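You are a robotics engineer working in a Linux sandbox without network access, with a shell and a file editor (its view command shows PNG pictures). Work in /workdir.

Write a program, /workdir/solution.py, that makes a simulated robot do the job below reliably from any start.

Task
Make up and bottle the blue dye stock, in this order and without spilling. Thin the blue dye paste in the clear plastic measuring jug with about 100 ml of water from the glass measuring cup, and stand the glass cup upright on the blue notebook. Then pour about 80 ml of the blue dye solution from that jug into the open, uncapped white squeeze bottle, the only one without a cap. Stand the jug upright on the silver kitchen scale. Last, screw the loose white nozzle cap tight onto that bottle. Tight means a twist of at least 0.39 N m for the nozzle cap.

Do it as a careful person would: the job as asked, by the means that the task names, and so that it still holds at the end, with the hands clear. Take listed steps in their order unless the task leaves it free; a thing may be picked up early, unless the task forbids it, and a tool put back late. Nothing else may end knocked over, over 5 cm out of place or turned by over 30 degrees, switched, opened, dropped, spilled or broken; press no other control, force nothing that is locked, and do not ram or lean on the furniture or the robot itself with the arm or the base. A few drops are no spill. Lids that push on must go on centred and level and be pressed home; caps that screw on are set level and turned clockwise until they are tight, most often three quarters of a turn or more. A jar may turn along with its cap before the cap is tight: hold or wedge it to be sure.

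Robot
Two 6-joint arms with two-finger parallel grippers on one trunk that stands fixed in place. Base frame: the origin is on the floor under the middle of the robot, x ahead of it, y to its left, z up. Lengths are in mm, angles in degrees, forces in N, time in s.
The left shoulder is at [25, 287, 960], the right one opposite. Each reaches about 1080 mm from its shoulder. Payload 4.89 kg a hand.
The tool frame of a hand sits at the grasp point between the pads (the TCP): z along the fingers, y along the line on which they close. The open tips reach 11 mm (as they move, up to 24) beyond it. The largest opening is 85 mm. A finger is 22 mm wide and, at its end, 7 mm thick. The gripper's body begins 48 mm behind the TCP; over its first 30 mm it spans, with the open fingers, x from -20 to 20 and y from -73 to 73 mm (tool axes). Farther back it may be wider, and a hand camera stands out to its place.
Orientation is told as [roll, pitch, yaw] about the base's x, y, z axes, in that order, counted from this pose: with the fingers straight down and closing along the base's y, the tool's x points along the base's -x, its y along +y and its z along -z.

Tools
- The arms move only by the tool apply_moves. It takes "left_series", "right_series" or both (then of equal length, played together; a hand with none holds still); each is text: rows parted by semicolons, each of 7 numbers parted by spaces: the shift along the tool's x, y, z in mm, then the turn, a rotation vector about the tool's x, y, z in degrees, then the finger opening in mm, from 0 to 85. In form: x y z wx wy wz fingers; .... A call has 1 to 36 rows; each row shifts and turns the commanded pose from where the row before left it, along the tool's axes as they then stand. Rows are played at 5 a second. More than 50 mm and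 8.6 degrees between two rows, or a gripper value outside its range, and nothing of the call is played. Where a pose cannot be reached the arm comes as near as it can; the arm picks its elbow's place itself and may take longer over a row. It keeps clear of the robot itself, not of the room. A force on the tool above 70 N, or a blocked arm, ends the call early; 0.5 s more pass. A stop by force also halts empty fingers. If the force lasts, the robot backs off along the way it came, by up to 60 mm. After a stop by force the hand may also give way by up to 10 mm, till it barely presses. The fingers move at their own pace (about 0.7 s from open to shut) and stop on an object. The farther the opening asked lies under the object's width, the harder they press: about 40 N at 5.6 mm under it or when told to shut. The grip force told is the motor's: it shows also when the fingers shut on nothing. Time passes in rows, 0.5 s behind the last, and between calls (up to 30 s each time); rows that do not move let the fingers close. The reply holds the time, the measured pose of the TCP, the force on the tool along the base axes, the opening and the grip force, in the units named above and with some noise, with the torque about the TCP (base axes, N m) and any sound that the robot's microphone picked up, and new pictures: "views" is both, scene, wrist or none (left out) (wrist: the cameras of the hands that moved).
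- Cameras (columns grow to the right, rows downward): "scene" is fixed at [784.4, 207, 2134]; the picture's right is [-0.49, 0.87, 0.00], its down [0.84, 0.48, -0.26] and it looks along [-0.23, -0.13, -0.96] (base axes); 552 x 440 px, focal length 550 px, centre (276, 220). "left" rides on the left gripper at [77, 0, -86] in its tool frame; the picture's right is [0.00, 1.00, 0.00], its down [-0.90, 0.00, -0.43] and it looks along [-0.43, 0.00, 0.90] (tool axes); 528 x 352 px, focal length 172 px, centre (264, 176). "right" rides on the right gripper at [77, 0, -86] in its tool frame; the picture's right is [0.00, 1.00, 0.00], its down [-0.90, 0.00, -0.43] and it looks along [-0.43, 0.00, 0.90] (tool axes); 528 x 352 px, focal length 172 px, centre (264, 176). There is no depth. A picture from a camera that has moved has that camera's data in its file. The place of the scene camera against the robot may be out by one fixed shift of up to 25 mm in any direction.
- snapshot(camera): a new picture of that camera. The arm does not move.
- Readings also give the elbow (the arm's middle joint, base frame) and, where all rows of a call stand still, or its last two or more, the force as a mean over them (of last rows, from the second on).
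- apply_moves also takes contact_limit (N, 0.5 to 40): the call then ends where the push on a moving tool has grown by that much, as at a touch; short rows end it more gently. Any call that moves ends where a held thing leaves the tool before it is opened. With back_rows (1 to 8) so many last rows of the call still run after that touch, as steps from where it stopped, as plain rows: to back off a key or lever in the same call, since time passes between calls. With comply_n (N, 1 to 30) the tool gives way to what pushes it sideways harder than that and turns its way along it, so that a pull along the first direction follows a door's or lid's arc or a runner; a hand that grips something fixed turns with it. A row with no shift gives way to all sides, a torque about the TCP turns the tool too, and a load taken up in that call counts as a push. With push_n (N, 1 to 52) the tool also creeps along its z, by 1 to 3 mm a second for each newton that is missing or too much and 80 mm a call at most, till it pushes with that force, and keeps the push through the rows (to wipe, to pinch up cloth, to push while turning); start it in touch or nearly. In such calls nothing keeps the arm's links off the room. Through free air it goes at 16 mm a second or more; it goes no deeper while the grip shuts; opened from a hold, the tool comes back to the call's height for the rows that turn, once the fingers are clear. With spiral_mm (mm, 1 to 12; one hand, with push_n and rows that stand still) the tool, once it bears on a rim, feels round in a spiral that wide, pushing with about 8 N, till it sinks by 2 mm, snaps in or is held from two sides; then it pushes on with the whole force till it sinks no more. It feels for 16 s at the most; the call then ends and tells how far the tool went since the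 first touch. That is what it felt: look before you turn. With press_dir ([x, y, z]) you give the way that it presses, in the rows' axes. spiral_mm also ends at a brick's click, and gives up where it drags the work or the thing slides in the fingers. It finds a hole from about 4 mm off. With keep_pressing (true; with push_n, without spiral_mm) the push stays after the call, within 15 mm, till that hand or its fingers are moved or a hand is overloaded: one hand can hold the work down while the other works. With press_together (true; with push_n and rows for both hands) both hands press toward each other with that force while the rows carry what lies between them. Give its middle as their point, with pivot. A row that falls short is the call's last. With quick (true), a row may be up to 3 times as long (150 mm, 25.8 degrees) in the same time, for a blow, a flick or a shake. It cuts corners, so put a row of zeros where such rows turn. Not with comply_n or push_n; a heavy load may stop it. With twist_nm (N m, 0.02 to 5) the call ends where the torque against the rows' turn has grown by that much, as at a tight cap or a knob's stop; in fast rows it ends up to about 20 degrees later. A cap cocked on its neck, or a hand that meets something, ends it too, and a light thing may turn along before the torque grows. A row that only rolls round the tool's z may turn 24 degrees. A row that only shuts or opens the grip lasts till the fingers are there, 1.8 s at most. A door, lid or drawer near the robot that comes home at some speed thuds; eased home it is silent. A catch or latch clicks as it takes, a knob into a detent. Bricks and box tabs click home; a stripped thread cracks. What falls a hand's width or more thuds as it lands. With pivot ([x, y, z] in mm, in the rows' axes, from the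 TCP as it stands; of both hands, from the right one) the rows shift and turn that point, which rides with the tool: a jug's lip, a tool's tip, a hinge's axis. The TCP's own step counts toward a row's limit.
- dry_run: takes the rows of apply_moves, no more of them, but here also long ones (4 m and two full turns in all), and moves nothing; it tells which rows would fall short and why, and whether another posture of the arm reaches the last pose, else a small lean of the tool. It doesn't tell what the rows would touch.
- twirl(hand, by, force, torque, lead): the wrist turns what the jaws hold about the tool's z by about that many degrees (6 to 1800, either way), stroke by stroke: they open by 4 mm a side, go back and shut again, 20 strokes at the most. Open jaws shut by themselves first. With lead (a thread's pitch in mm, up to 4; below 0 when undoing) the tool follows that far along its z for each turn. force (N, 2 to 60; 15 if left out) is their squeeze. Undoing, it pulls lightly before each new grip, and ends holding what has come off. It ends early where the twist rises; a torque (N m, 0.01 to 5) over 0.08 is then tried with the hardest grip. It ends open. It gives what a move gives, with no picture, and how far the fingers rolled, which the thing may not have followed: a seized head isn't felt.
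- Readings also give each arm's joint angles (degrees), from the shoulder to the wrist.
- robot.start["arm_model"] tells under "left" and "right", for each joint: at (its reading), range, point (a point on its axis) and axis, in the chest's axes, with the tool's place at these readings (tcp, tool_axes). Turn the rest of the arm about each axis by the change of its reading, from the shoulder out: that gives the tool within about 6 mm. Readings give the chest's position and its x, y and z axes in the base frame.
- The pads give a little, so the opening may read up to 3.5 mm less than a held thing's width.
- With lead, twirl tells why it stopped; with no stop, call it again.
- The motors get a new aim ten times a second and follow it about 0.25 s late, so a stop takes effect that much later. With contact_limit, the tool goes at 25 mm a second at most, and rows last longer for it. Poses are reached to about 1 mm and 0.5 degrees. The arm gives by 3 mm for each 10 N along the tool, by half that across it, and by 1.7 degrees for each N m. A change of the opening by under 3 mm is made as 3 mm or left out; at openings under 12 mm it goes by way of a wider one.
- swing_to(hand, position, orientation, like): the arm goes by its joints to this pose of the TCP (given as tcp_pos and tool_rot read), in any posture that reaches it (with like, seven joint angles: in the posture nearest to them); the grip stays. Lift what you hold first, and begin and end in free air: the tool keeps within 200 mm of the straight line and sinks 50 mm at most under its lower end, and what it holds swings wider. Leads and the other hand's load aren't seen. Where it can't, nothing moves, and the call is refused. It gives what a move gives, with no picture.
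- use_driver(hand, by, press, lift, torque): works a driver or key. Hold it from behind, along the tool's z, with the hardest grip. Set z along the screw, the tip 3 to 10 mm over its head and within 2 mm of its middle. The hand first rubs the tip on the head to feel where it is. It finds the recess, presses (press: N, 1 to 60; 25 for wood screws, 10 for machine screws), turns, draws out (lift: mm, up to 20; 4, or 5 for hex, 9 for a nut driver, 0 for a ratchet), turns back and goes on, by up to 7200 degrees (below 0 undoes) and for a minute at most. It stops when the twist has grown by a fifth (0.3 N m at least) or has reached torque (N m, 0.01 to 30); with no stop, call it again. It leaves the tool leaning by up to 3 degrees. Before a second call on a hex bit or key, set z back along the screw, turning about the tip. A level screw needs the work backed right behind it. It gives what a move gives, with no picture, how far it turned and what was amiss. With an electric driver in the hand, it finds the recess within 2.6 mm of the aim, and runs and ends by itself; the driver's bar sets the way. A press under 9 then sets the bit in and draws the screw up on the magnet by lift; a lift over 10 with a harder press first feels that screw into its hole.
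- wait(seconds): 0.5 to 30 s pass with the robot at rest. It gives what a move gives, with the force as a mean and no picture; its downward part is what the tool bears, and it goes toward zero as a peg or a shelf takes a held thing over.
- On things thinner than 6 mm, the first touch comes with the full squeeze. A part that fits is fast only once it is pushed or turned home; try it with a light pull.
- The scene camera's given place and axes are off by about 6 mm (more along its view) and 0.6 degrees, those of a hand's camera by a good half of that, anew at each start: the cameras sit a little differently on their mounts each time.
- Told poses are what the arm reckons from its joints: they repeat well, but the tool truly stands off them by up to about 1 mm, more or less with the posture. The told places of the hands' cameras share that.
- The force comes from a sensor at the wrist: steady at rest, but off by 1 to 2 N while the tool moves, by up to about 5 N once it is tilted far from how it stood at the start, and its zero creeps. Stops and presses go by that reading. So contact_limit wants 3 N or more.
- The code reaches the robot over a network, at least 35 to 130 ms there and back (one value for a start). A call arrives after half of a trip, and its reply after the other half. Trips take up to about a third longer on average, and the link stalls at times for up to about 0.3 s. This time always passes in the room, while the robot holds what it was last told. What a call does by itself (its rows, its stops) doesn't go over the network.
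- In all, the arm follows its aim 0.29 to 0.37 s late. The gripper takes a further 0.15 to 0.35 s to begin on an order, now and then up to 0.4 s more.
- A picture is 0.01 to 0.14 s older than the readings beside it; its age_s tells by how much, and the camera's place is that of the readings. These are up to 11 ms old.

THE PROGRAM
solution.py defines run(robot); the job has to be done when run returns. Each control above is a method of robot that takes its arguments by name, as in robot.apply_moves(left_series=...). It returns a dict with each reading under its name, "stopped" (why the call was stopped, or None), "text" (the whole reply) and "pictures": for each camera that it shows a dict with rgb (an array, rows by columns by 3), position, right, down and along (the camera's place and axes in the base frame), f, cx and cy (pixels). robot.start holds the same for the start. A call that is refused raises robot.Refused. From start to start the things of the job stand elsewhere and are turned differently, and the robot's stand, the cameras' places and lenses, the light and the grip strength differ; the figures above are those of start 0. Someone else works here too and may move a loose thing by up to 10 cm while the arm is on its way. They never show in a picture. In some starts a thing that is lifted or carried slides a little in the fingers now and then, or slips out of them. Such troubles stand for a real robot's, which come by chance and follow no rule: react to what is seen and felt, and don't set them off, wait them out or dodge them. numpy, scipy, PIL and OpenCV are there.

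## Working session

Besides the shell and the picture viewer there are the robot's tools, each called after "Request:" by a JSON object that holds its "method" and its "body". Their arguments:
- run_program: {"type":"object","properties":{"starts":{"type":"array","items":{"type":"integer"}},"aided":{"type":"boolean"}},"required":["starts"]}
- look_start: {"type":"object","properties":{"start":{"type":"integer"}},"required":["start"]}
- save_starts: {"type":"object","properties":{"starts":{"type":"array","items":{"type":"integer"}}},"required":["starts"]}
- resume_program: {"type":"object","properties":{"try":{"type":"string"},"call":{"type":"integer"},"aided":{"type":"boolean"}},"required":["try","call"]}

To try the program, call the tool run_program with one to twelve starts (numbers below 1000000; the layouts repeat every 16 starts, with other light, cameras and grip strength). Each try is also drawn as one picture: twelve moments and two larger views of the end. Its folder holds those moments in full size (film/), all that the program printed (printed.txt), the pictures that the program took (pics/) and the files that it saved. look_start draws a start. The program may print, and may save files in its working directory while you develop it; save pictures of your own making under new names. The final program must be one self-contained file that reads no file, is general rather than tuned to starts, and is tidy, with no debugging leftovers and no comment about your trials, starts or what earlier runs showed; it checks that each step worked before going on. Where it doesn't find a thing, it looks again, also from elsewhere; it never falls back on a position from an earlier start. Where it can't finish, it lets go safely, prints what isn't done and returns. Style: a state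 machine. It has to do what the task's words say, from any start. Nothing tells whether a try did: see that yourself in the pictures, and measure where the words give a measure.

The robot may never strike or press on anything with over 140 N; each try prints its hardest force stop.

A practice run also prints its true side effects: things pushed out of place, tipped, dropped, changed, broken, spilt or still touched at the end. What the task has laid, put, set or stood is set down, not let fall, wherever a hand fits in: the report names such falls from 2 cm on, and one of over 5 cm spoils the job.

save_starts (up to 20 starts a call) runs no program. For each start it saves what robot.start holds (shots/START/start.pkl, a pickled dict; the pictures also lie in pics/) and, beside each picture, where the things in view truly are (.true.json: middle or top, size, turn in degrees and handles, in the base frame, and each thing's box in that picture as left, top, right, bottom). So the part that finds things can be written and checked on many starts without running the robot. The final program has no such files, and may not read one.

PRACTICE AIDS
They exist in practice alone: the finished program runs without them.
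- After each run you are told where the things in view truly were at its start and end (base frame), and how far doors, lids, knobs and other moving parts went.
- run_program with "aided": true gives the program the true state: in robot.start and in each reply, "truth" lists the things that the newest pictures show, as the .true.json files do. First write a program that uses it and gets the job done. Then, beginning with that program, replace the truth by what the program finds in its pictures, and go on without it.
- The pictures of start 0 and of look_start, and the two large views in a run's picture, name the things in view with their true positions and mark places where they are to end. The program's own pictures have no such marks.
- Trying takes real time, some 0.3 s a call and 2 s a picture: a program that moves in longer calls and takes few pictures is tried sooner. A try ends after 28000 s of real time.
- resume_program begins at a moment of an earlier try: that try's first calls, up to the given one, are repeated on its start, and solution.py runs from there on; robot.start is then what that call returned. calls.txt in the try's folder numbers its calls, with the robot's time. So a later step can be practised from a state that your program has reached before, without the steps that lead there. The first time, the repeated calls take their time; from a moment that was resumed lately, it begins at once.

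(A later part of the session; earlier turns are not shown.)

```bash
cd /workdir && cat build.sh && wc -l src/*.py dev/*.py && cat src/a_core.py
```

```text
#!/bin/sh
# usage: build.sh [overlay...]
cd /workdir; f="src/a_core.py src/b_vision.py src/c_task.py"
for o in "$@"; do f="$f dev/$o.py"; done
cat $f > solution.py; python3 -m py_compile solution.py && wc -l solution.py; rm -rf __pycache__
   500 src/a_core.py
   320 src/b_vision.py
   526 src/c_task.py
    22 dev/aided.py
    54 dev/ba.py
    98 dev/base.py
    24 dev/cache.py
    15 dev/calib.py
    14 dev/crop.py
    43 dev/d.py
    30 dev/data.py
    26 dev/ev.py
    66 dev/fake.py
    43 dev/fing.py
    47 dev/fing2.py
    27 dev/held.py
    24 dev/kin.py
    60 dev/learn.py
    13 dev/lg.py
    95 dev/logger.py
    23 dev/mean.py
    17 dev/mont.py
    35 dev/p1.py
    22 dev/p2.py
    43 dev/p3.py
    35 dev/p4.py
    41 dev/p5.py
    30 dev/rg.py
     5 dev/rg_par.py
    24 dev/scan.py
    13 dev/show.py
    14 dev/sv.py
    38 dev/tab.py
    24 dev/u.py
  2411 total
"""Thin the blue dye paste, bottle 80 ml of it and cap the bottle.

Lengths are in mm, angles in degrees, volumes in ml.  A pose is a 4 x 4 matrix in the base frame.
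The frame of a vessel lies in the middle of its bottom, with z up its axis and x toward its spout.
"""
import copy
import itertools
import math
from collections import Counter, namedtuple

import cv2
import numpy as np
from numpy.linalg import inv, norm
from scipy import ndimage
from scipy.optimize import least_squares
from scipy.spatial.transform import Rotation

COUNTER = 900.0         # height of the work top
CLUTTER = 62.0          # low things that are not looked for stay under this height
FREE_AHEAD = 350.0      # nothing stands nearer to the robot than this
WATER_ML = 100.0
DYE_ML = 80.0
PASTE_ML = 27.0
CAP_TORQUE = 0.55       # N m, with a margin over the 0.39 that counts as tight
HANDS = ("left", "right")


class Trouble(Exception):
    """A step did not work out."""


class Dropped(Trouble):
    """The thing in the hand has left it."""


# ---------------------------------------------------------------- geometry

def vec(*values):
    return np.array(values, float)


def heading(angle):
    return vec(math.cos(math.radians(angle)), math.sin(math.radians(angle)), 0)


def pose_of(position=(0, 0, 0), rotation=np.eye(3)):
    pose = np.eye(4)
    pose[:3, :3], pose[:3, 3] = rotation, position
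    return pose


def shift(x, y, z):
    return pose_of((x, y, z))


def turn(axis, angle):
    return pose_of(rotation=Rotation.from_euler(axis, angle, degrees=True).as_matrix())


def nudge(step):
    """The pose for a shift (first three numbers) and a rotation vector (last three)."""
    return pose_of(step[:3], Rotation.from_rotvec(step[3:6], degrees=True).as_matrix())


def step_between(a, b):
    """The shift and rotation vector that lead from pose a to pose b, in the axes of a."""
    delta = inv(a) @ b
    return np.r_[delta[:3, 3], Rotation.from_matrix(delta[:3, :3]).as_rotvec(degrees=True)]


def standing(x, y, yaw=0.0, z=COUNTER):
    return shift(x, y, z) @ turn("z", yaw)


def raised(pose, by):
    return shift(0, 0, by) @ pose


def place(pose, points):
    return np.asarray(points, float) @ pose[:3, :3].T + pose[:3, 3]


def yaw_of(pose):
    return math.degrees(math.atan2(pose[1, 0], pose[0, 0]))


def tilt_of(pose):
    return math.degrees(math.acos(min(1.0, pose[2, 2])))


def wrap(angle):
    return (angle + 180.0) % 360.0 - 180.0


def apart(a, b):
    """Level distance between two poses."""
    return norm(a[:2, 3] - b[:2, 3])


def ring(radius, z, angles):
    a = np.radians(angles)
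    return np.column_stack(np.broadcast_arrays(radius * np.cos(a), radius * np.sin(a), z))


def blend(a, b, fractions):
    """Poses on the straight line from a to b.  The turn about the vertical is kept apart from the
    rest of the rotation, so that a thing that is upright at both ends stays upright in between."""
    t = np.asarray(fractions, float)[:, None]
    quat = Rotation.from_matrix(b[:3, :3] @ a[:3, :3].T).as_quat()
    twist = wrap(2 * math.degrees(math.atan2(quat[2], quat[3])))
    swing = Rotation.from_matrix((turn("z", -twist) @ b)[:3, :3] @ a[:3, :3].T).as_rotvec()
    spin = Rotation.from_rotvec(t * vec(0, 0, twist), degrees=True) * Rotation.from_rotvec(t * swing)
    poses = np.tile(np.eye(4), (len(t), 1, 1))
    poses[:, :3, :3] = spin.as_matrix() @ a[:3, :3]
    poses[:, :3, 3] = a[:3, 3] + t * (b[:3, 3] - a[:3, 3])
    return poses


def line(a, b):
    """A path of closely spaced poses from a to b."""
    step = step_between(a, b)
    return blend(a, b, np.linspace(0, 1, 2 + int(max(norm(step[:3]) / 12, norm(step[3:]) / 5))))


DOWN = turn("y", 180)   # fingers straight down, closing along y


# ---------------------------------------------------------------- the arms

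SHOULDER = vec(60, 420, 960)    # on the first joint's axis of the left arm; the right one is its mirror image
UPPER_ARM, FOREARM, WRIST_OFFSET, WRIST_LINK, TOOL_LENGTH = 425.0, 392.0, 134.0, 100.0, 242.0
JOINT_RANGE = np.array([[-100, 100], [-60, 105], [9, 158], [-60, 267], [14, 166], [-171, 171]], float)
UP = vec(0, 0, 1)


def posture(hand, poses):
    """Joint angles (NaN where out of reach) and centres of spheres along the arm, for tool poses."""
    side = vec(1, 1 if hand == "left" else -1, 1)
    x, z, tcp = (poses[:, :3, k] * side for k in (0, 2, 3))
    wrist = tcp - TOOL_LENGTH * z - SHOULDER
    with np.errstate(invalid="ignore"):
        pan = np.arctan2(wrist[:, 1], wrist[:, 0]) + np.arcsin(WRIST_OFFSET / np.hypot(*wrist[:, :2].T))
        out = np.column_stack([np.cos(pan), np.sin(pan), 0 * pan])
        across = np.cross(UP, out)
        pitch = np.arctan2(-(z * out).sum(1), -z[:, 2])
        link = np.cos(pitch)[:, None] * out - np.sin(pitch)[:, None] * UP
        end = wrist + WRIST_OFFSET * across - WRIST_LINK * link
        reach, height = (end * out).sum(1), end[:, 2]
        bend = np.arccos((reach ** 2 + height ** 2 - UPPER_ARM ** 2 - FOREARM ** 2) / (2 * UPPER_ARM * FOREARM))
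        lift = np.arctan2(reach, height) - np.arctan2(FOREARM * np.sin(bend), UPPER_ARM + FOREARM * np.cos(bend))
        joints = np.degrees(np.column_stack([
            -pan, lift, bend, lift + bend - pitch, np.arccos(-(z * across).sum(1)),
            np.arctan2((x * np.cross(z, link)).sum(1), -(x * link).sum(1))]))
    elbow = UPPER_ARM * (np.sin(lift)[:, None] * out + np.cos(lift)[:, None] * UP)
    centres = [elbow + t * (end - elbow) for t in np.linspace(0, 1, 7)]
    centres += [end - d * across for d in (70, 140)] + [wrist - 50 * link]
    centres += [t * elbow - 138 * across for t in (0.5, 0.75, 1.0)]
    return joints, (np.stack(centres, 1) + SHOULDER) * side


ARM_RADII = vec(70, 55, 50, 50, 50, 50, 55, 52, 55, 50, 65, 65, 75)


def slack(joints):
    """Per pose, how many degrees the tightest joint is from its limit; negative where out of reach."""
    room = np.minimum(joints - JOINT_RANGE[:, 0], JOINT_RANGE[:, 1] - joints).min(1)
    return np.nan_to_num(room, nan=-99.0)


def fingertip(opening):
    """How far the fingertips reach beyond the TCP."""
    return 24.0 - 13.0 * (opening / 85.0) ** 2.4


def hand_spheres(opening):
    """The gripper with its camera as spheres (x, y, z, radius) in the tool frame."""
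    tip, half, share = fingertip(opening), opening / 2, opening / 85.0
    knuckle, crank = vec(half + 21, tip - 53), vec(50 + 7 * share, -65 - 22 * share)
    spheres = [(80, 0, -98, 28), (52, 0, -118, 18), (0, 0, -105, 39), (0, 0, -135, 40), (0, 0, -170, 44),
               (0, 0, -205, 46), (0, 0, -245, 54)]
    for x, y in itertools.product((-1, 1), repeat=2):
        spheres += [(4 * x, y * (half + 7), tip - back, 8) for back in (8, 20, 32)]
        spheres += [(8 * x, y * r, z, 13) for r, z in (knuckle, (knuckle + crank) / 2, crank)]
        spheres += [(8 * x, 18 * y, -70, 24)]
    return np.array(spheres, float)


# ---------------------------------------------------------------- the things

# outside: height, radii of rim and foot, reach of spout and handle;
# inside: height of the floor, radius at height 0, its growth with height, reach of the edge that pours
Vessel = namedtuple("Vessel", "height rim foot lip handle floor bore taper weir")
CUP = Vessel(86.0, 39.5, 32.0, 46.0, 66.0, 5.0, 29.0, 0.085, 39.0)
JUG = Vessel(112.0, 55.5, 40.0, 66.0, 91.0, 2.0, 38.3, 0.122, 62.0)
BOTTLE_RADIUS, BOTTLE_SHOULDER, BOTTLE_HEIGHT, NECK_RADIUS = 25.5, 140.0, 161.0, 17.0
CAPPED_HEIGHT = 188.0
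CAP_RADIUS, CAP_SKIRT, CAP_HEIGHT = 19.0, 12.0, 34.0
NOTEBOOK_SIZE, NOTEBOOK_HEIGHT = (155.0, 210.0), 13.0
SCALE_SIZE, SCALE_HEIGHT = (220.0, 170.0), 18.0


def filled(vessel, level):
    """The volume in an upright vessel up to a level."""
    low, high = (vessel.bore + vessel.taper * z for z in (vessel.floor, level))
    return math.pi * (high ** 3 - low ** 3) / (3000 * vessel.taper)


def holds(vessel, tilt):
    """The most that stays in a vessel that is tilted toward its spout."""
    z, lean = np.arange(vessel.floor + 0.5, vessel.height), math.radians(tilt)
    radius = vessel.bore + vessel.taper * z
    shore = np.clip((vessel.weir - ((vessel.height - z) * math.cos(lean) + 2.5) / math.sin(lean)) / radius, -1, 1)
    return (radius ** 2 * (np.arccos(shore) - shore * np.sqrt(1 - shore ** 2))).sum() / 1000


def vessel_spheres(vessel):
    """The wall, spout and handle of a vessel as small spheres in its own frame."""
    size, parts = 6.0, []
    for t in np.linspace(0, 1, 7):
        radius = vessel.foot + t * (vessel.rim - vessel.foot) - size + 1
        z = size - 1 + t * (vessel.height - 2 * size + 2)
        parts.append(ring(radius, z, np.arange(0, 360, 20)))
        parts.append([(radius + t * (vessel.lip - vessel.rim - 2), 0, z), (size - vessel.handle, 0, max(z, 30))])
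    centres = np.vstack(parts)
    return np.column_stack([centres, np.full(len(centres), size)])


CAP_SPHERES = np.array([(*p, 7.0) for p in ring(CAP_RADIUS - 6, 6, np.arange(0, 360, 45))])


def post(centre, radius, top):
    """An upright cylinder that stands on the counter: x, y, radius, height of its top."""
    return centre[0], centre[1], radius, top


def vessel_posts(vessel, pose):
    top = pose[2, 3] + vessel.height
    handle, spout = place(pose, [(15 - vessel.handle, 0, 0), (vessel.lip - 14, 0, 0)])
    return [post(pose[:3, 3], vessel.rim, top), post(handle, 17, top), post(spout, 15, top)]


def bottle_posts(pose, height=BOTTLE_HEIGHT):
    return [post(pose[:3, 3], BOTTLE_RADIUS, COUNTER + BOTTLE_SHOULDER + 3),
            post(pose[:3, 3], CAP_RADIUS, COUNTER + height)]


def gap_to_posts(centres, radii, posts):
    """Per pose, the least distance of spheres (centres: poses x spheres x 3) from posts."""
    gap, (x, y, z) = np.full(centres.shape[:2], np.inf, "f"), np.moveaxis(centres, 2, 0).astype("f", order="C")
    for post_x, post_y, radius, top in np.float32(posts):
        level, above = np.sqrt((x - post_x) ** 2 + (y - post_y) ** 2) - radius, z - top
        outside = np.sqrt(np.maximum(level, 0) ** 2 + np.maximum(above, 0) ** 2)
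        gap = np.minimum(gap, outside + np.minimum(np.maximum(level, above), 0))
    return np.minimum((gap - radii).min(1), 500)


def gap_to_spheres(centres, radii, others):
    """Per pose, the least distance of spheres from other spheres (rows of x, y, z, radius)."""
    gap, (x, y, z) = np.full(centres.shape[:2], np.inf, "f"), np.moveaxis(centres, 2, 0).astype("f", order="C")
    low, high = centres.min((0, 1)) - 150, centres.max((0, 1)) + 150
    others = np.float32(others[((others[:, :3].T + others[:, 3]).T > low).all(1) & ((others[:, :3].T - others[:, 3]).T < high).all(1)])
    for group in np.array_split(others, 1 + len(others) * gap.size // 100000):
        a, b, c, radius = group.T[..., None, None]
        gap = np.minimum(gap, (np.sqrt((x - a) ** 2 + (y - b) ** 2 + (z - c) ** 2) - radius).min(0, initial=500))
    return (gap - radii).min(1)


# ---------------------------------------------------------------- moving

BRISK, CARRY, GENTLE = (45.0, 8.0), (18.0, 4.5), (8.0, 2.5)     # mm and degrees a row
# grasp: the tool's pose in the thing's frame; width: of the thing there; opening: of the fingers around it
Load = namedtuple("Load", "name spheres grasp width opening")


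def segment(a, b):
    return np.linspace(a, b, 2 + int(norm(b - a) / 12))


def find_way(start, goal, free, tries=300):
    """The corners of a way from start to goal, or None.  Two trees grow toward each other
    from the ends; free tells how many points at the beginning of a segment can be passed."""
    def passable(a, b):
        return free(segment(a, b)) == len(segment(a, b))

    def straightened(corners):
        points = np.vstack([segment(a, b)[:-1:2] for a, b in zip(corners, corners[1:])] + [corners[-1]])
        kept = [0]
        while kept[-1] < len(points) - 1:
            later = range(len(points) - 1, kept[-1] + 1, -1)
            kept.append(next((i for i in later if passable(points[kept[-1]], points[i])), kept[-1] + 1))
        return list(points[kept])

    if passable(start, goal):
        return [start, goal]
    random, trees = np.random.default_rng(0), ([[start]], [[goal]])
    for attempt in range(tries):
        aim = start + random.choice([0, 0.25, 0.5, 0.75, 1]) * (goal - start)
        aim, branches = aim + random.normal(0, random.choice([40, 90, 160]), len(aim)), [None, None]
        for side in (attempt % 2, 1 - attempt % 2):
            branch = min(trees[side], key=lambda branch: norm(branch[-1] - aim))
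            points = segment(branch[-1], aim)
            count = free(points)
            if count == len(points) or count > 2:
                branch = branch + [points[-1 if count == len(points) else count - 2]]
                trees[side].append(branch)
            branches[side], aim = branch, branch[-1]
        if count == len(points):
            return straightened(straightened(branches[0] + branches[1][-2::-1])[::-1])[::-1]
    return None


class Arm:
    """One arm: its readings, what it holds, and motion that keeps clear of the known things."""

    def __init__(self, cell, hand):
        self.cell, self.hand = cell, hand
        self.order = 85.0       # the opening asked of the fingers
        self.spread = None      # the opening with which the fingers came in around a thing, while they are there
        self.load = None

    def reading(self, name):
        return np.array(self.cell.readings[f"{self.hand}_{name}"], float)

    @property
    def pose(self):
        rotation = Rotation.from_euler("xyz", self.reading("tool_rot"), degrees=True).as_matrix()
        return pose_of(self.reading("tcp_pos"), rotation) @ DOWN

    @property
    def opening(self):
        return float(np.clip(self.reading("grip_width"), 0, 85))

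    @property
    def joints(self):
        return np.delete(self.reading("joint angles"), 2)

    @property
    def other(self):
        return next(arm for arm in self.cell.arms.values() if arm is not self)

    @property
    def held_pose(self):
        return self.pose @ inv(self.load.grasp)

    def body(self, poses, opening=None, load=None):
        """Centres and radii of the spheres of hand, load and arm at tool poses."""
        load = load or self.load
        spheres = hand_spheres(opening or (load.width if load else self.opening))
        if load:
            spheres = np.vstack([spheres, np.c_[place(inv(load.grasp), load.spheres[:, :3]), load.spheres[:, 3]]])
        links = np.nan_to_num(posture(self.hand, poses)[1], nan=5000.0)
        centres = spheres[:, :3] @ poses[:, :3, :3].transpose(0, 2, 1) + poses[:, None, :3, 3]
        return np.concatenate([centres, links], 1), np.r_[spheres[:, 3], ARM_RADII]

    def spheres(self, poses=None, load=None):
        """The room that the arm takes up now, or along some poses, as rows of x, y, z, radius."""
        centres, radii = self.body(self.pose[None] if poses is None else poses, load=load)
        return np.column_stack([centres.reshape(-1, 3), np.tile(radii, len(centres))])

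    def gaps(self, poses, opening=None, load=None, ignore=(), floor=COUNTER + CLUTTER, avoid=None):
        """Per pose, three clearances: from things, from a floor level, and from the other arm (or from
        the spheres in avoid), which gets a wider berth."""
        centres, radii = self.body(poses, opening, load)
        avoid = self.other.spheres() if avoid is None else avoid
        lowest = np.where(centres[..., 0] + radii > FREE_AHEAD, centres[..., 2] - radii, 2000.0).min(1)
        return np.column_stack([gap_to_posts(centres, radii, self.cell.obstacles(ignore)), lowest - floor + 20,
                                gap_to_spheres(centres, radii, avoid) - 10])

    def strain(self, poses, **clearance):
        """Per pose, a cost for being near the joints' limits or near things; infinite if impossible."""
        room = slack(posture(self.hand, poses)[0])
        gap = np.full(len(poses), -1.0)
        if (room > 1).any():
            gap[room > 1] = self.gaps(poses[room > 1], **clearance).min(1)
        cost = 2 * np.maximum(0, 18 - room) + np.maximum(0, 35 - gap) + 6 * np.maximum(0, 12 - gap)
        return np.where(gap > 2, cost, np.inf)

    def effort(self, poses):
        """Per pose, a cost for the joints' way there."""
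        return np.nan_to_num(np.abs(posture(self.hand, poses)[0] - self.joints)).sum(1) / 20

    def play(self, rows, **options):
        """Play rows of shifts and turns; returns why the call was stopped, or None."""
        series = "; ".join(" ".join(f"{v:.3f}" for v in (*row, self.order)) for row in rows)
        stopped = self.cell.call("apply_moves", **{f"{self.hand}_series": series}, **options)["stopped"]
        if self.load and ("left the tool" in (stopped or "") or self.opening < self.load.width - 6):
            name, pose, self.load = self.load.name, self.held_pose, None
            self.cell.things[name] = standing(*pose[:2, 3], yaw_of(pose))
            raise Dropped(f"the {name} slipped out of the {self.hand} hand")
        return stopped

    def follow(self, path, speed=BRISK, touch=None):
        """Go along a path with a soft start and stop.  With touch (N) the move may end at a contact,
        and the result tells whether it did."""
        path = np.concatenate([self.pose[None], path])
        turns = Rotation.from_matrix(path[:-1, :3, :3].transpose(0, 2, 1) @ path[1:, :3, :3]).magnitude()
        lengths = np.maximum(norm(np.diff(path[:, :3, 3], axis=0), axis=1) / speed[0], np.degrees(turns) / speed[1])
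        along = np.r_[0, np.cumsum(lengths + 1e-6)]
        ends = np.linspace(0, along[-1], 1 + math.ceil(along[-1] / 32))
        for begin, end in zip(ends, ends[1:]):
            count = math.ceil(end - begin) + (3 if end - begin > 1 else 1)
            ramp = np.minimum(1, (np.minimum(np.arange(count), np.arange(count)[::-1]) + 1) / 3)
            index = np.interp(begin + (end - begin) * np.cumsum(ramp) / ramp.sum(), along, np.arange(len(path)))
            whole = np.minimum(index.astype(int), len(path) - 2)
            poses = [self.pose] + [blend(path[i], path[i + 1], [t])[0] for i, t in zip(whole, index - whole)]
            rows = np.array([step_between(a, b) for a, b in zip(poses, poses[1:])])
            rows /= np.maximum(1, np.maximum(norm(rows[:, :3], axis=1) / 49.5, norm(rows[:, 3:], axis=1) / 8.5))[:, None]
            stopped = self.play(rows, **({"contact_limit": touch} if touch else {}))
            if stopped and touch:
                return True
            if stopped:
                raise Trouble(f"the {self.hand} arm was stopped: {stopped}")
            if norm(self.pose[:3, 3] - poses[-1][:3, 3]) > 20:
                raise Trouble(f"the {self.hand} arm fell short of its path")
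        return False

    def move(self, goal, speed=BRISK, touch=None):
        return self.follow(line(self.pose, goal)[1:], speed, touch)

    def settle(self, goal, tolerance=0.6):
        """Take out what is left of the distance to a goal."""
        for _ in range(2):
            step = step_between(self.pose, goal)
            if norm(step[:3]) < tolerance and norm(step[3:]) < tolerance / 2:
                break
            self.move(goal, GENTLE)

    def roll_to(self, angle):
        """Turn the last joint alone; a higher angle leaves more room for turning clockwise."""
        by = (self.joints[5] if self.hand == "left" else -self.joints[5]) - angle
        self.follow(np.array([self.pose @ turn("z", a) for a in np.linspace(0, by, 30)[1:]]))

    def grip(self, opening):
        self.order = opening
        self.play(np.zeros((3, 6)))

    def let_go(self):
        """Open the fingers and draw them out the way they came in, as far as the arm's reach allows."""
        if self.load:
            self.cell.things[self.load.name], self.load = self.held_pose, None
        self.grip(self.spread)
        self.spread = None
        way = line(self.pose, self.pose @ shift(0, 0, -70))
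        self.follow(way[np.cumprod(slack(posture(self.hand, way)[0]) > 1) > 0], CARRY)

    def plan(self, goal, **clearance):
        """The straight legs of a way to a goal with room to spare, or None.  Near its ends the way
        may be as close to things as the ends themselves are.  It is sought among points of five
        numbers: the position, an extra turn about the vertical, and the share of the turn to the goal."""
        ends = np.array([self.pose, goal])
        room, end_gaps = slack(posture(self.hand, ends)[0]), self.gaps(ends, **clearance)
        if room[1] <= 0 or end_gaps[1].min() < 0:
            return None
        scale = vec(1, 1, 1, 2.4, 2.4 * norm(step_between(*ends)[3:]) + 1)

        def poses_at(points):
            points = points / scale
            poses = blend(*ends, points[:, 4].clip(0, 1))
            poses[:, :3, :3] = Rotation.from_rotvec(points[:, 3:4] * UP, degrees=True).as_matrix() @ poses[:, :3, :3]
            poses[:, :3, 3] = points[:, :3]
            return poses

        def free(points):
            poses = poses_at(points)
            joints = posture(self.hand, poses)[0]
            distance = norm(poses[:, None, :3, 3] - ends[:, :3, 3], axis=2)
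            smooth = np.abs(np.diff(joints, axis=0, prepend=joints[:1])).max(1) < 30
            count = np.cumprod(smooth & (slack(joints) > np.minimum(4, (room - 1.5 + 0.03 * distance).min(1)))).sum()
            wanted = np.minimum(margin, (end_gaps - 1.5 + margin / 150 * distance[:count, :, None]).min(1))
            return count and np.cumprod((self.gaps(poses[:count], **clearance) >= wanted).all(1)).sum()

        def roll_on_way_to(point):
            return np.nansum(np.abs(np.diff(posture(self.hand, poses_at(segment(first, point)))[0][:, 5])))

        first = vec(*ends[0, :3, 3], 0, 0)
        last = min((vec(*goal[:3, 3], extra, 1) * scale for extra in (0, 360, -360)), key=roll_on_way_to)
        for margin in (22.0, 9.0):
            corners = find_way(first, last, free)
            if corners:
                return [poses_at(segment(a, b)) for a, b in zip(corners, corners[1:])]
        return None

    def travel(self, goals, **clearance):
        """Go to the first of some goals to which a clear way is found, and return it."""
        for goal in goals:
            legs = self.plan(goal, **clearance)
            if legs:
                for leg in legs:
                    self.follow(leg[1:], CARRY if self.load else BRISK)
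                return goal
        raise Trouble(f"no clear way for the {self.hand} arm")

    def park(self):
        """Withdraw the hand to the robot's side of the counter."""
        side = 1 if self.hand == "left" else -1
        rests = [standing(x, side * y, z=z) @ DOWN for x, y, z in ((360, 400, 1200), (400, 300, 1260))]
        if min(apart(self.pose, rest) for rest in rests) > 10:
            self.travel(rests)
        if self.order < 85 and not self.load:
            self.grip(85)
```

```bash
cd /workdir && cat src/b_vision.py
```

```text
# ---------------------------------------------------------------- pictures

CAMERA = vec(77, 0, -86)    # in the tool frame
NOMINAL_MOUNT = shift(*CAMERA) @ turn("y", -25.47) @ turn("z", 90)


class Picture:
    """A picture with its camera, whose axes are right, down and along the view.  Its layers hold the
    logarithms of brightness and of colour ratios, and NaN where something is in the way."""

    def __init__(self, shot, pose):
        self.pose, self.focal, self.centre = pose, float(shot["f"]), vec(shot["cx"], shot["cy"]) - 0.5
        red, green, blue = np.moveaxis(cv2.GaussianBlur(np.float32(shot["rgb"]), (0, 0), 0.6) + 16, 2, 0)
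        self.layers = {"bright": np.log((red + green + blue) / 3), "blue": np.log(2 * blue / (red + green)),
                       "white": np.log((red + blue) / (2 * green)), "red": np.log(2 * red / (green + blue))}
        self.grey = np.sqrt((red + green + blue) / 3)

    @property
    def eye(self):
        return self.pose[:3, 3]

    def project(self, points):
        local = (points - self.eye) @ self.pose[:3, :3]
        return self.centre + self.focal * local[..., :2] / np.maximum(local[..., 2:], 1.0)

    def sample(self, layer, columns, rows):
        return cv2.remap(self.layers[layer], np.float32(columns), np.float32(rows), cv2.INTER_LINEAR, borderValue=math.nan)

    def values(self, layer, points):
        """What a layer shows at rows of points."""
        return self.sample(layer, *np.moveaxis(self.project(points), 2, 0))

    def hide(self, centres, radii):
        """Blank out what spheres may cover."""
        mask, depths = np.zeros(self.grey.shape, np.uint8), (centres - self.eye) @ self.pose[:3, 2]
        for pixel, radius, depth in zip(self.project(centres), radii, depths):
            if depth > 1.5 * radius:
                cv2.circle(mask, [int(v) for v in pixel], round(1.2 * self.focal * radius / depth), 1, -1)
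        for layer in self.layers.values():
            layer[mask > 0] = np.nan


# A curve on a thing, and what a layer shows across it.  The taps weigh three samples: to the right of
# the curve, on it and to its left, width (mm) apart; a ring that runs anticlockwise has its inside to the left.
# Of the two weights, one is for a view from straight above and one for a view aslant.
# A curve that faces is turned about the thing's axis so that x points to the camera.
Curve = namedtuple("Curve", "points taps layer width weights faces", defaults=("bright", 0, (1, 1), False))
MORE, LESS, RIDGE, GROOVE = (-1, 0, 1), (1, 0, -1), (-0.5, 1, -0.5), (0.5, -1, 0.5)
EDGE, LINE = (-1.5, 0, 1.5), (-0.75, 1.5, -0.75)    # these count with either sign
CLEAR = {"bright": 0.04, "blue": 0.04, "white": 0.01, "red": 0.02}       # what counts as a clear contrast


def match(picture, curves, poses, blur=0.0):
    """For each pose, how well the curves show in the picture (up to 1), and which share of them is in view.
    Contrast along a curve counts against it."""
    x, y, z = ((picture.eye - poses[:, None, :3, 3]) @ poses[:, :3, :3])[:, 0].T
    facing = poses @ nudges(np.degrees(np.arctan2(y, x))[:, None] * vec(0, 0, 0, 0, 0, 1))
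    aslant = np.interp(np.degrees(np.arctan2(np.hypot(x, y), z)), (4, 12), (0, 1))
    weights = np.array([curve.weights for curve in curves]) @ [1 - aslant, aslant]
    frames = [np.float32(inv(picture.pose) @ frame)[:, :3].transpose(1, 0, 2) for frame in (poses, facing)]
    total, seen = np.zeros((2, len(poses)))
    for curve, weight in zip(curves, weights / weights.sum(0)):
        if not weight.any():
            continue
        local = frames[curve.faces] @ np.float32(np.c_[curve.points, np.ones(len(curve.points))].T)
        scale = picture.focal / np.maximum(local[2], 1)
        pixels = local[:2] * scale + np.float32(picture.centre)[:, None, None]
        tangents = np.gradient(pixels, axis=2)
        tangents *= np.maximum(1.2, max(curve.width, blur) * scale) / (np.sqrt((tangents ** 2).sum(0)) + 1e-6)
        across, along = (sum(tap * picture.sample(curve.layer, *(pixels + side * way))
                             for side, tap in zip((-1, 0, 1), curve.taps) if tap)
                         for way in (np.array([tangents[1], -tangents[0]]), tangents))
        contrast = across / (np.abs(across) + 2 * np.abs(along) + CLEAR[curve.layer])
        contrast = 1.3 * np.abs(contrast) - 0.3 if curve.taps in (EDGE, LINE) else contrast
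        visible = np.isfinite(contrast)
        total += weight * np.where(visible, contrast, 0).mean(1)
        seen += weight * visible.mean(1)
    return total, seen


def nudges(steps):
    poses = np.tile(np.eye(4), (len(steps), 1, 1))
    poses[:, :3, :3], poses[:, :3, 3] = Rotation.from_rotvec(steps[:, 3:], degrees=True).as_matrix(), steps[:, :3]
    return poses


def climb(score, pose, spread, stiffness=0.0):
    """The pose with the highest score near a pose, and that score.  It is shifted and turned in its own
    axes by about the spread (six numbers); the stiffness draws it back toward where it began."""
    random, free = np.random.default_rng(0), np.flatnonzero(spread)
    mean, cover = np.zeros(len(free)), np.eye(len(free))
    for _ in range(4 + 3 * len(free)):
        draws = mean + random.standard_normal((60 * len(free), len(free))) @ np.linalg.cholesky(cover).T
        steps = np.zeros((len(draws), 6))
        steps[:, free] = draws
        poses = pose @ nudges(steps * spread)
        scores = score(poses) - stiffness * (draws ** 2).sum(1)
        best = draws[np.argsort(-scores)[:6 * len(free)]]
        mean, cover = best.mean(0), 0.15 * cover + (best - best.mean(0)).T @ (best - best.mean(0)) / len(best)
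    return poses[scores.argmax()], scores.max()


def stroke(a, b, count=8):
    return np.linspace(a, b, count)


def finger_curves():
    """Outlines of the open gripper against a bright ground, in the tool frame."""
    lines = [stroke((8.64, 48.5, 11.67), (8.64, 43.6, 11.67), 6), stroke((5.6, 42.63, 11.67), (-7.5, 42.63, 11.67)),
             stroke((-10.54, 42.63, 8.7), (-10.54, 42.63, -23), 16), stroke((11.05, 14.5, -47.88), (11.05, 8.8, -47.88)),
             stroke((11.05, 6.8, -48.15), (11.05, 1.5, -49.57), 6)]
    return [Curve(points * (1, side, 1), taps, weights=(len(points),) * 2)
            for points in lines for side, taps in ((1, LESS), (-1, MORE))]


def true_mount(pictures):
    """Where the camera sits on the hand, from the outline of the open fingers in its pictures."""
    mean = copy.copy(pictures[0])
    mean.pose, mean.layers = np.eye(4), {"bright": np.mean([picture.grey for picture in pictures], 0) / 30}
    curves, mount = finger_curves(), NOMINAL_MOUNT
    for spread in (vec(5, 5, 5, 0, 0, 0), vec(1.5, 1.5, 1.5, 0.3, 0.3, 0.3)):
        mount = climb(lambda mounts: match(mean, curves, inv(mounts))[0], mount, spread, 0.001)[0]
    return mount


# ---------------------------------------------------------------- finding things

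def circle(radius, z, count=24, x=0.0, y=0.0):
    return ring(radius, z, np.linspace(0, 360, count, endpoint=False)) + (x, y, 0)


def spouted(radius, z, reach, droop, spread, angles=np.arange(-180, 180, 9)):
    """A rim that is drawn out to a spout, over about an angle to either side."""
    share = np.exp(-(angles / spread) ** 2)
    return ring(radius + (reach - radius) * share, z - droop * share, angles)


def sides(x, y, z, inset=0.0):
    """The four sides of a level rectangle between two x and two y, without the ends at the corners."""
    corners = np.array([(x[0], y[0], z), (x[1], y[0], z), (x[1], y[1], z), (x[0], y[1], z)], float)
    ends = zip(corners, np.roll(corners, -1, 0))
    return [stroke(a + inset * (b - a), b + inset * (a - b), 6) for a, b in ends]


def flanks(radius, low, high, top_radius=None):
    """The two sides of an upright cylinder or cone, as a camera on its x axis sees them."""
    side = stroke(ring(radius, low, [83])[0], ring(top_radius or radius, high, [83])[0], 10)
    return [side, side[::-1] * (1, -1, 1)]


# The look of a thing: its curves, the step (mm) and the number of yaws with which it is sought (none for
# a round thing), and the least score at which it counts as seen.
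Look = namedtuple("Look", "curves step yaws least")
NEAR_SIDE, FAR_SIDE = range(-60, 61, 12), range(120, 241, 12)
CUP_RIM, JUG_RIM, SPOUT = (39.6, 83, 48.6, 0, 20), (55.1, 112, 63.8, 3.2, 15.3), np.arange(-24, 25, 4)
SCALE_EDGES = sides((-126, 91), (-84, 84), SCALE_HEIGHT, 0.12)      # about the middle of its pan
LOOKS = {
    "cup": Look([
        Curve(spouted(*CUP_RIM, SPOUT), LESS, "bright", 1.5, (1.5, 0.3)),
        Curve(spouted(*CUP_RIM), LESS, "bright", 3, (3, 1.5)),                      # the glass looks dark edge-on
        Curve(spouted(*CUP_RIM), EDGE, "bright", 1.5, (1, 2)),
        Curve(ring(39.5, 81, NEAR_SIDE), GROOVE, "bright", 3, (0, 1), True),
        Curve(circle(31, 52), MORE, "bright", 6, (1.5, 0)),                         # its bottom is clear
        Curve(ring(35, 45, NEAR_SIDE), LESS, "bright", 6, (0, 0.7), True),
        *(Curve(side, LESS, "bright", 6, (0, 0.3), True) for side in flanks(33, 5, 78, 40)),
        Curve(circle(5, 72, 8, -58.5), LESS, "bright", 6, (0, 1.5)),                  # the bend of the handle
        Curve(circle(5, 79, 8, -59.5), LESS, "bright", 3, (0.4, 0))], 3, 1, 0.3),
    "jug": Look([
        Curve(spouted(*JUG_RIM), RIDGE, "bright", 5, (2.5, 2.5)),
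        Curve(spouted(*JUG_RIM), RIDGE, "bright", 2.5, (1.5, 1.5)),
        Curve(spouted(*JUG_RIM, SPOUT), RIDGE, "bright", 3.5, (1, 1)),
        Curve(circle(40, 16), MORE, "white", 7, (1.5, 1.5)),                        # the dye
        *(Curve(side, MORE, "white", 4, (0.5, 0.2)) for side in sides((-84, -60), (-11, 11), 105)[::2])], 3, 1, 0.3),
    "bottle": Look([
        Curve(circle(25.5, 140), MORE, "white", 3, (1.5, 0)),                       # the shoulder
        Curve(circle(25.5, 140), EDGE, "bright", 1.5, (1, 0)),
        Curve(circle(14.7, 161), EDGE, "bright", 1.5, (1, 0.5)),                  # the open mouth
        Curve(circle(12, 161), LESS, "red", 6, (1.5, 0)),
        Curve(ring(25.5, 140, NEAR_SIDE), MORE, "bright", 1.5, (0, 1), True),
        Curve(ring(23, 2, NEAR_SIDE), LESS, "bright", 3, (0, 1), True),             # the bottom
        Curve(ring(23, 2, FAR_SIDE), RIDGE, "bright", 6, (0, 0.5), True),
        *(Curve(side, EDGE, "bright", 1.5, (0, 1), True) for side in flanks(25.2, 5, 135)),
        *(Curve(side, MORE, "white", 5, (0, 1), True) for side in flanks(25.2, 5, 135))], 3, 0, 0.3),
    "cap": Look([
        Curve(circle(18.5, 11), MORE, "white", 4, (1.5, 1.5)),
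        Curve(circle(18.5, 12), MORE, "bright", 1.5, (1.5, 1.5)),
        Curve(circle(5, 14, 8), LESS, "bright", 2, (1.3, 0)),                       # the nozzle
        Curve(circle(4, 19, 8), LESS, "bright", 5, (0, 1.3))], 3, 0, 0.3),
    "notebook": Look([
        Curve(side, MORE, "blue", 4) for side in sides((-75, 75), (-104, 104), NOTEBOOK_HEIGHT, 0.08)], 14, 24, 0.3),
    "scale": Look([
        *(Curve(side, MORE, "white", 5) for side in SCALE_EDGES),
        *(Curve(side, EDGE, "bright", 4, (0.7, 0.7)) for side in SCALE_EDGES),
        *(Curve(side, LESS, "white", 8, (0.5, 0.5)) for side in sides((-116, -91), (-30, 30), SCALE_HEIGHT, 0.12)),
        Curve(circle(7, SCALE_HEIGHT, 8, -104, -55), GROOVE, "bright", 4, (0.7, 0.7))], 12, 24, 0.3),    # display, button
}
CLOSE_UP = np.arange(-180, 180, 6)
IN_HAND = {
    "cup": [Curve(spouted(38.6, 82.5, 48.5, 0, 20, CLOSE_UP), LINE, "bright", 2, (3, 3)),
            Curve(spouted(40.1, 82.5, 49, 0, 20, CLOSE_UP), EDGE, "bright", 1, (1.5, 1.5)),
            Curve(ring(39, 83.5, NEAR_SIDE), GROOVE, "bright", 2.8, (1.5, 1.5), True),
            Curve(circle(4, 72, 8, -57.6), LESS, "bright", 4)],
    "jug": [Curve(spouted(*JUG_RIM, CLOSE_UP), RIDGE, "bright", 3, (2, 2)),
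            Curve(spouted(*JUG_RIM, SPOUT), RIDGE, "bright", 3, (0.5, 0.5))],
    "cap": [Curve(circle(17.3, 12.2), MORE, "bright", 2.2, (3, 3)),
            Curve(circle(18.6, 12), MORE, "white", 2.5),
            Curve(ring(19.5, 0, NEAR_SIDE), MORE, "white", 1.8, faces=True),
            *(Curve(side, LESS, "bright", 2, (0.6, 0.6), True) for side in flanks(5.4, 13, 28, 3.7))],
}


def likeness(pictures, curves, poses, blur=0.0):
    """For each pose, how much some pictures look as they would with a thing there."""
    total, seen = np.zeros((2, len(poses)))
    for picture in pictures:
        near = np.flatnonzero((np.abs(picture.project(poses[:, :3, 3]) / picture.centre - 1) < 1.4).all(1))
        for part in (near[i:i + 1000] for i in range(0, len(near), 1000)):
            score, share = match(picture, curves, poses[part], blur)
            total[part] += score
            seen[part] += share
    return 1.3 * total / (seen + 0.3)


def sightings(pictures, look, spots, count, belief=None):
    """The likeliest poses of a thing that stands near one of some spots, as pairs of score and pose.
    A pose scores less the farther it is from a belief."""
    def score(poses, blur=0.0):
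        doubt = 0 if belief is None else (norm(poses[:, :2, 3] - belief[:2, 3], axis=1) / 1000
                                          + 0.03 * bool(look.yaws) * (1 - poses[:, :2, 0] @ belief[:2, 0]))
        return likeness(pictures, look.curves, poses, blur) - doubt

    def placed(spots, yaws):
        turns = np.arange(yaws)[:, None] * vec(0, 0, 360 / yaws)
        return nudges(np.c_[np.repeat(spots, yaws, 0), np.tile(turns, (len(spots), 1))])

    poses, found = placed(spots, look.yaws or 1), []
    scores = score(poses, 0.6 * look.step)
    for _ in range(count):
        pose = poses[scores.argmax()]
        scores[norm(poses[:, :2, 3] - pose[:2, 3], axis=1) < 4 * look.step] = -1
        if look.yaws == 1:
            turned = pose @ placed(grid(0, (4.5, 4.5), 1.5), 45)
            pose = turned[score(turned).argmax()]
        found.append(climb(score, pose, vec(0.5 * look.step, 0.5 * look.step, 0, 0, 0, 6 * bool(look.yaws)))[::-1])
    return sorted(found, key=lambda sighting: -sighting[0])


def grid(centre, reach, step):
    """Points around a centre, as far as a reach along x and along y."""
    return np.array(list(itertools.product(*(np.arange(-r, r + 1, step) for r in reach), [0]))) + centre


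def capped_bottles(pictures):
    """The poses of the bottles that bear a red tip."""
    found = []
    for picture in pictures:
        redness = picture.layers["red"] - np.nanmedian(picture.layers["red"])
        for pixel in cv2.connectedComponentsWithStats(np.uint8(redness > 0.6))[3][1:]:
            ray = picture.pose[:3, :3] @ np.r_[(pixel - picture.centre) / picture.focal, 1]
            tip = picture.eye + ray * (COUNTER + CAPPED_HEIGHT - 10 - picture.eye[2]) / ray[2]
            if all(norm(tip[:2] - pose[:2, 3]) > 25 for pose in found):
                score, pose = sightings(pictures, LOOKS["bottle"], grid((*tip[:2], COUNTER), (9, 9), 3), 1)[0]
                found += [pose] if score > 0.27 else []
    return found


def slipped(picture, name, tool, grasp):
    """The grasp with which a thing lies between the fingers, and its score.  From the grasp given the
    thing may have slid and turned along the pads, and given way a little otherwise."""
    def score(poses):
        return likeness([picture], IN_HAND[name], poses @ inv(grasp))

    steps = np.array([(x, 0, z, 0, a, 0) for x, z, a in itertools.product(range(-12, 13, 2), range(-16, 17, 2), range(-15, 16, 3))])
    starts = tool @ nudges(steps)
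    scores = score(starts) - 0.0003 * (steps ** 2).sum(1)
    fits = [climb(score, start, vec(2, 0.7, 2, 0.7, 2, 0.7), 0.004) for start in (tool, starts[scores.argmax()])]
    pose, best = fits[int(fits[1][1] > fits[0][1] + 0.05)]
    return grasp @ inv(pose) @ tool, best


# ---------------------------------------------------------------- levels

BOTTLE_BORE, BOTTLE_FLOOR = 24.0, 2.0


def facing(picture, pose):
    """The heading from a thing toward the camera, in the thing's frame."""
    x, y, _ = place(inv(pose), picture.eye)
    return math.degrees(math.atan2(y, x))


def jug_content(picture, pose):
    """The volume in the standing jug, from the height of the far edge of the blue surface."""
    heights = np.arange(-6, 70, 0.5)
    angles = facing(picture, pose) + np.arange(120, 241, 4)
    points = np.array([ring(JUG.bore + JUG.taper * h, h, angles) for h in heights])
    profile = np.median(picture.values("blue", place(pose, points)), axis=1)
    drop = -ndimage.gaussian_filter1d(profile, 3, order=1)
    return filled(JUG, heights[drop.argmax()])


def bottle_content(picture, pose):
    """The volume in the bottle.  Through its near wall show three zones: the side of the liquid,
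    its paler top, and the empty part; the level is the one that tells them apart best."""
    heights, angles = np.arange(0, BOTTLE_SHOULDER - 10, 0.5), facing(picture, pose) + np.arange(-50, 51, 4)
    points = np.array([ring(BOTTLE_BORE, h, angles) for h in heights])
    blue = picture.values("blue", place(pose, points))
    blue -= np.median(blue[-80:], axis=0)
    sight = points - place(inv(pose), picture.eye)
    chord = -2 * (sight[..., :2] * points[..., :2]).sum(2) / (sight[..., :2] ** 2).sum(2)
    leaves = points[..., 2] + chord * sight[..., 2]     # the height at which each sight line meets the far wall
    best = (0.0, 0.0, 0.0)
    for level in heights[12:160]:
        side, wall = (points[..., 2] < level) & (points[..., 2] > 3), leaves > level
        zones = [blue[side], blue[(points[..., 2] >= level) & ~wall], blue[wall]]
        explained = sum(zone.sum() ** 2 / max(len(zone), 1) for zone in zones)
        best = max(best, (explained, level, zones[0].mean()))
    return math.pi * BOTTLE_BORE ** 2 * (best[1] - BOTTLE_FLOOR) / 1000 if best[2] > 0.08 else 0.0
```

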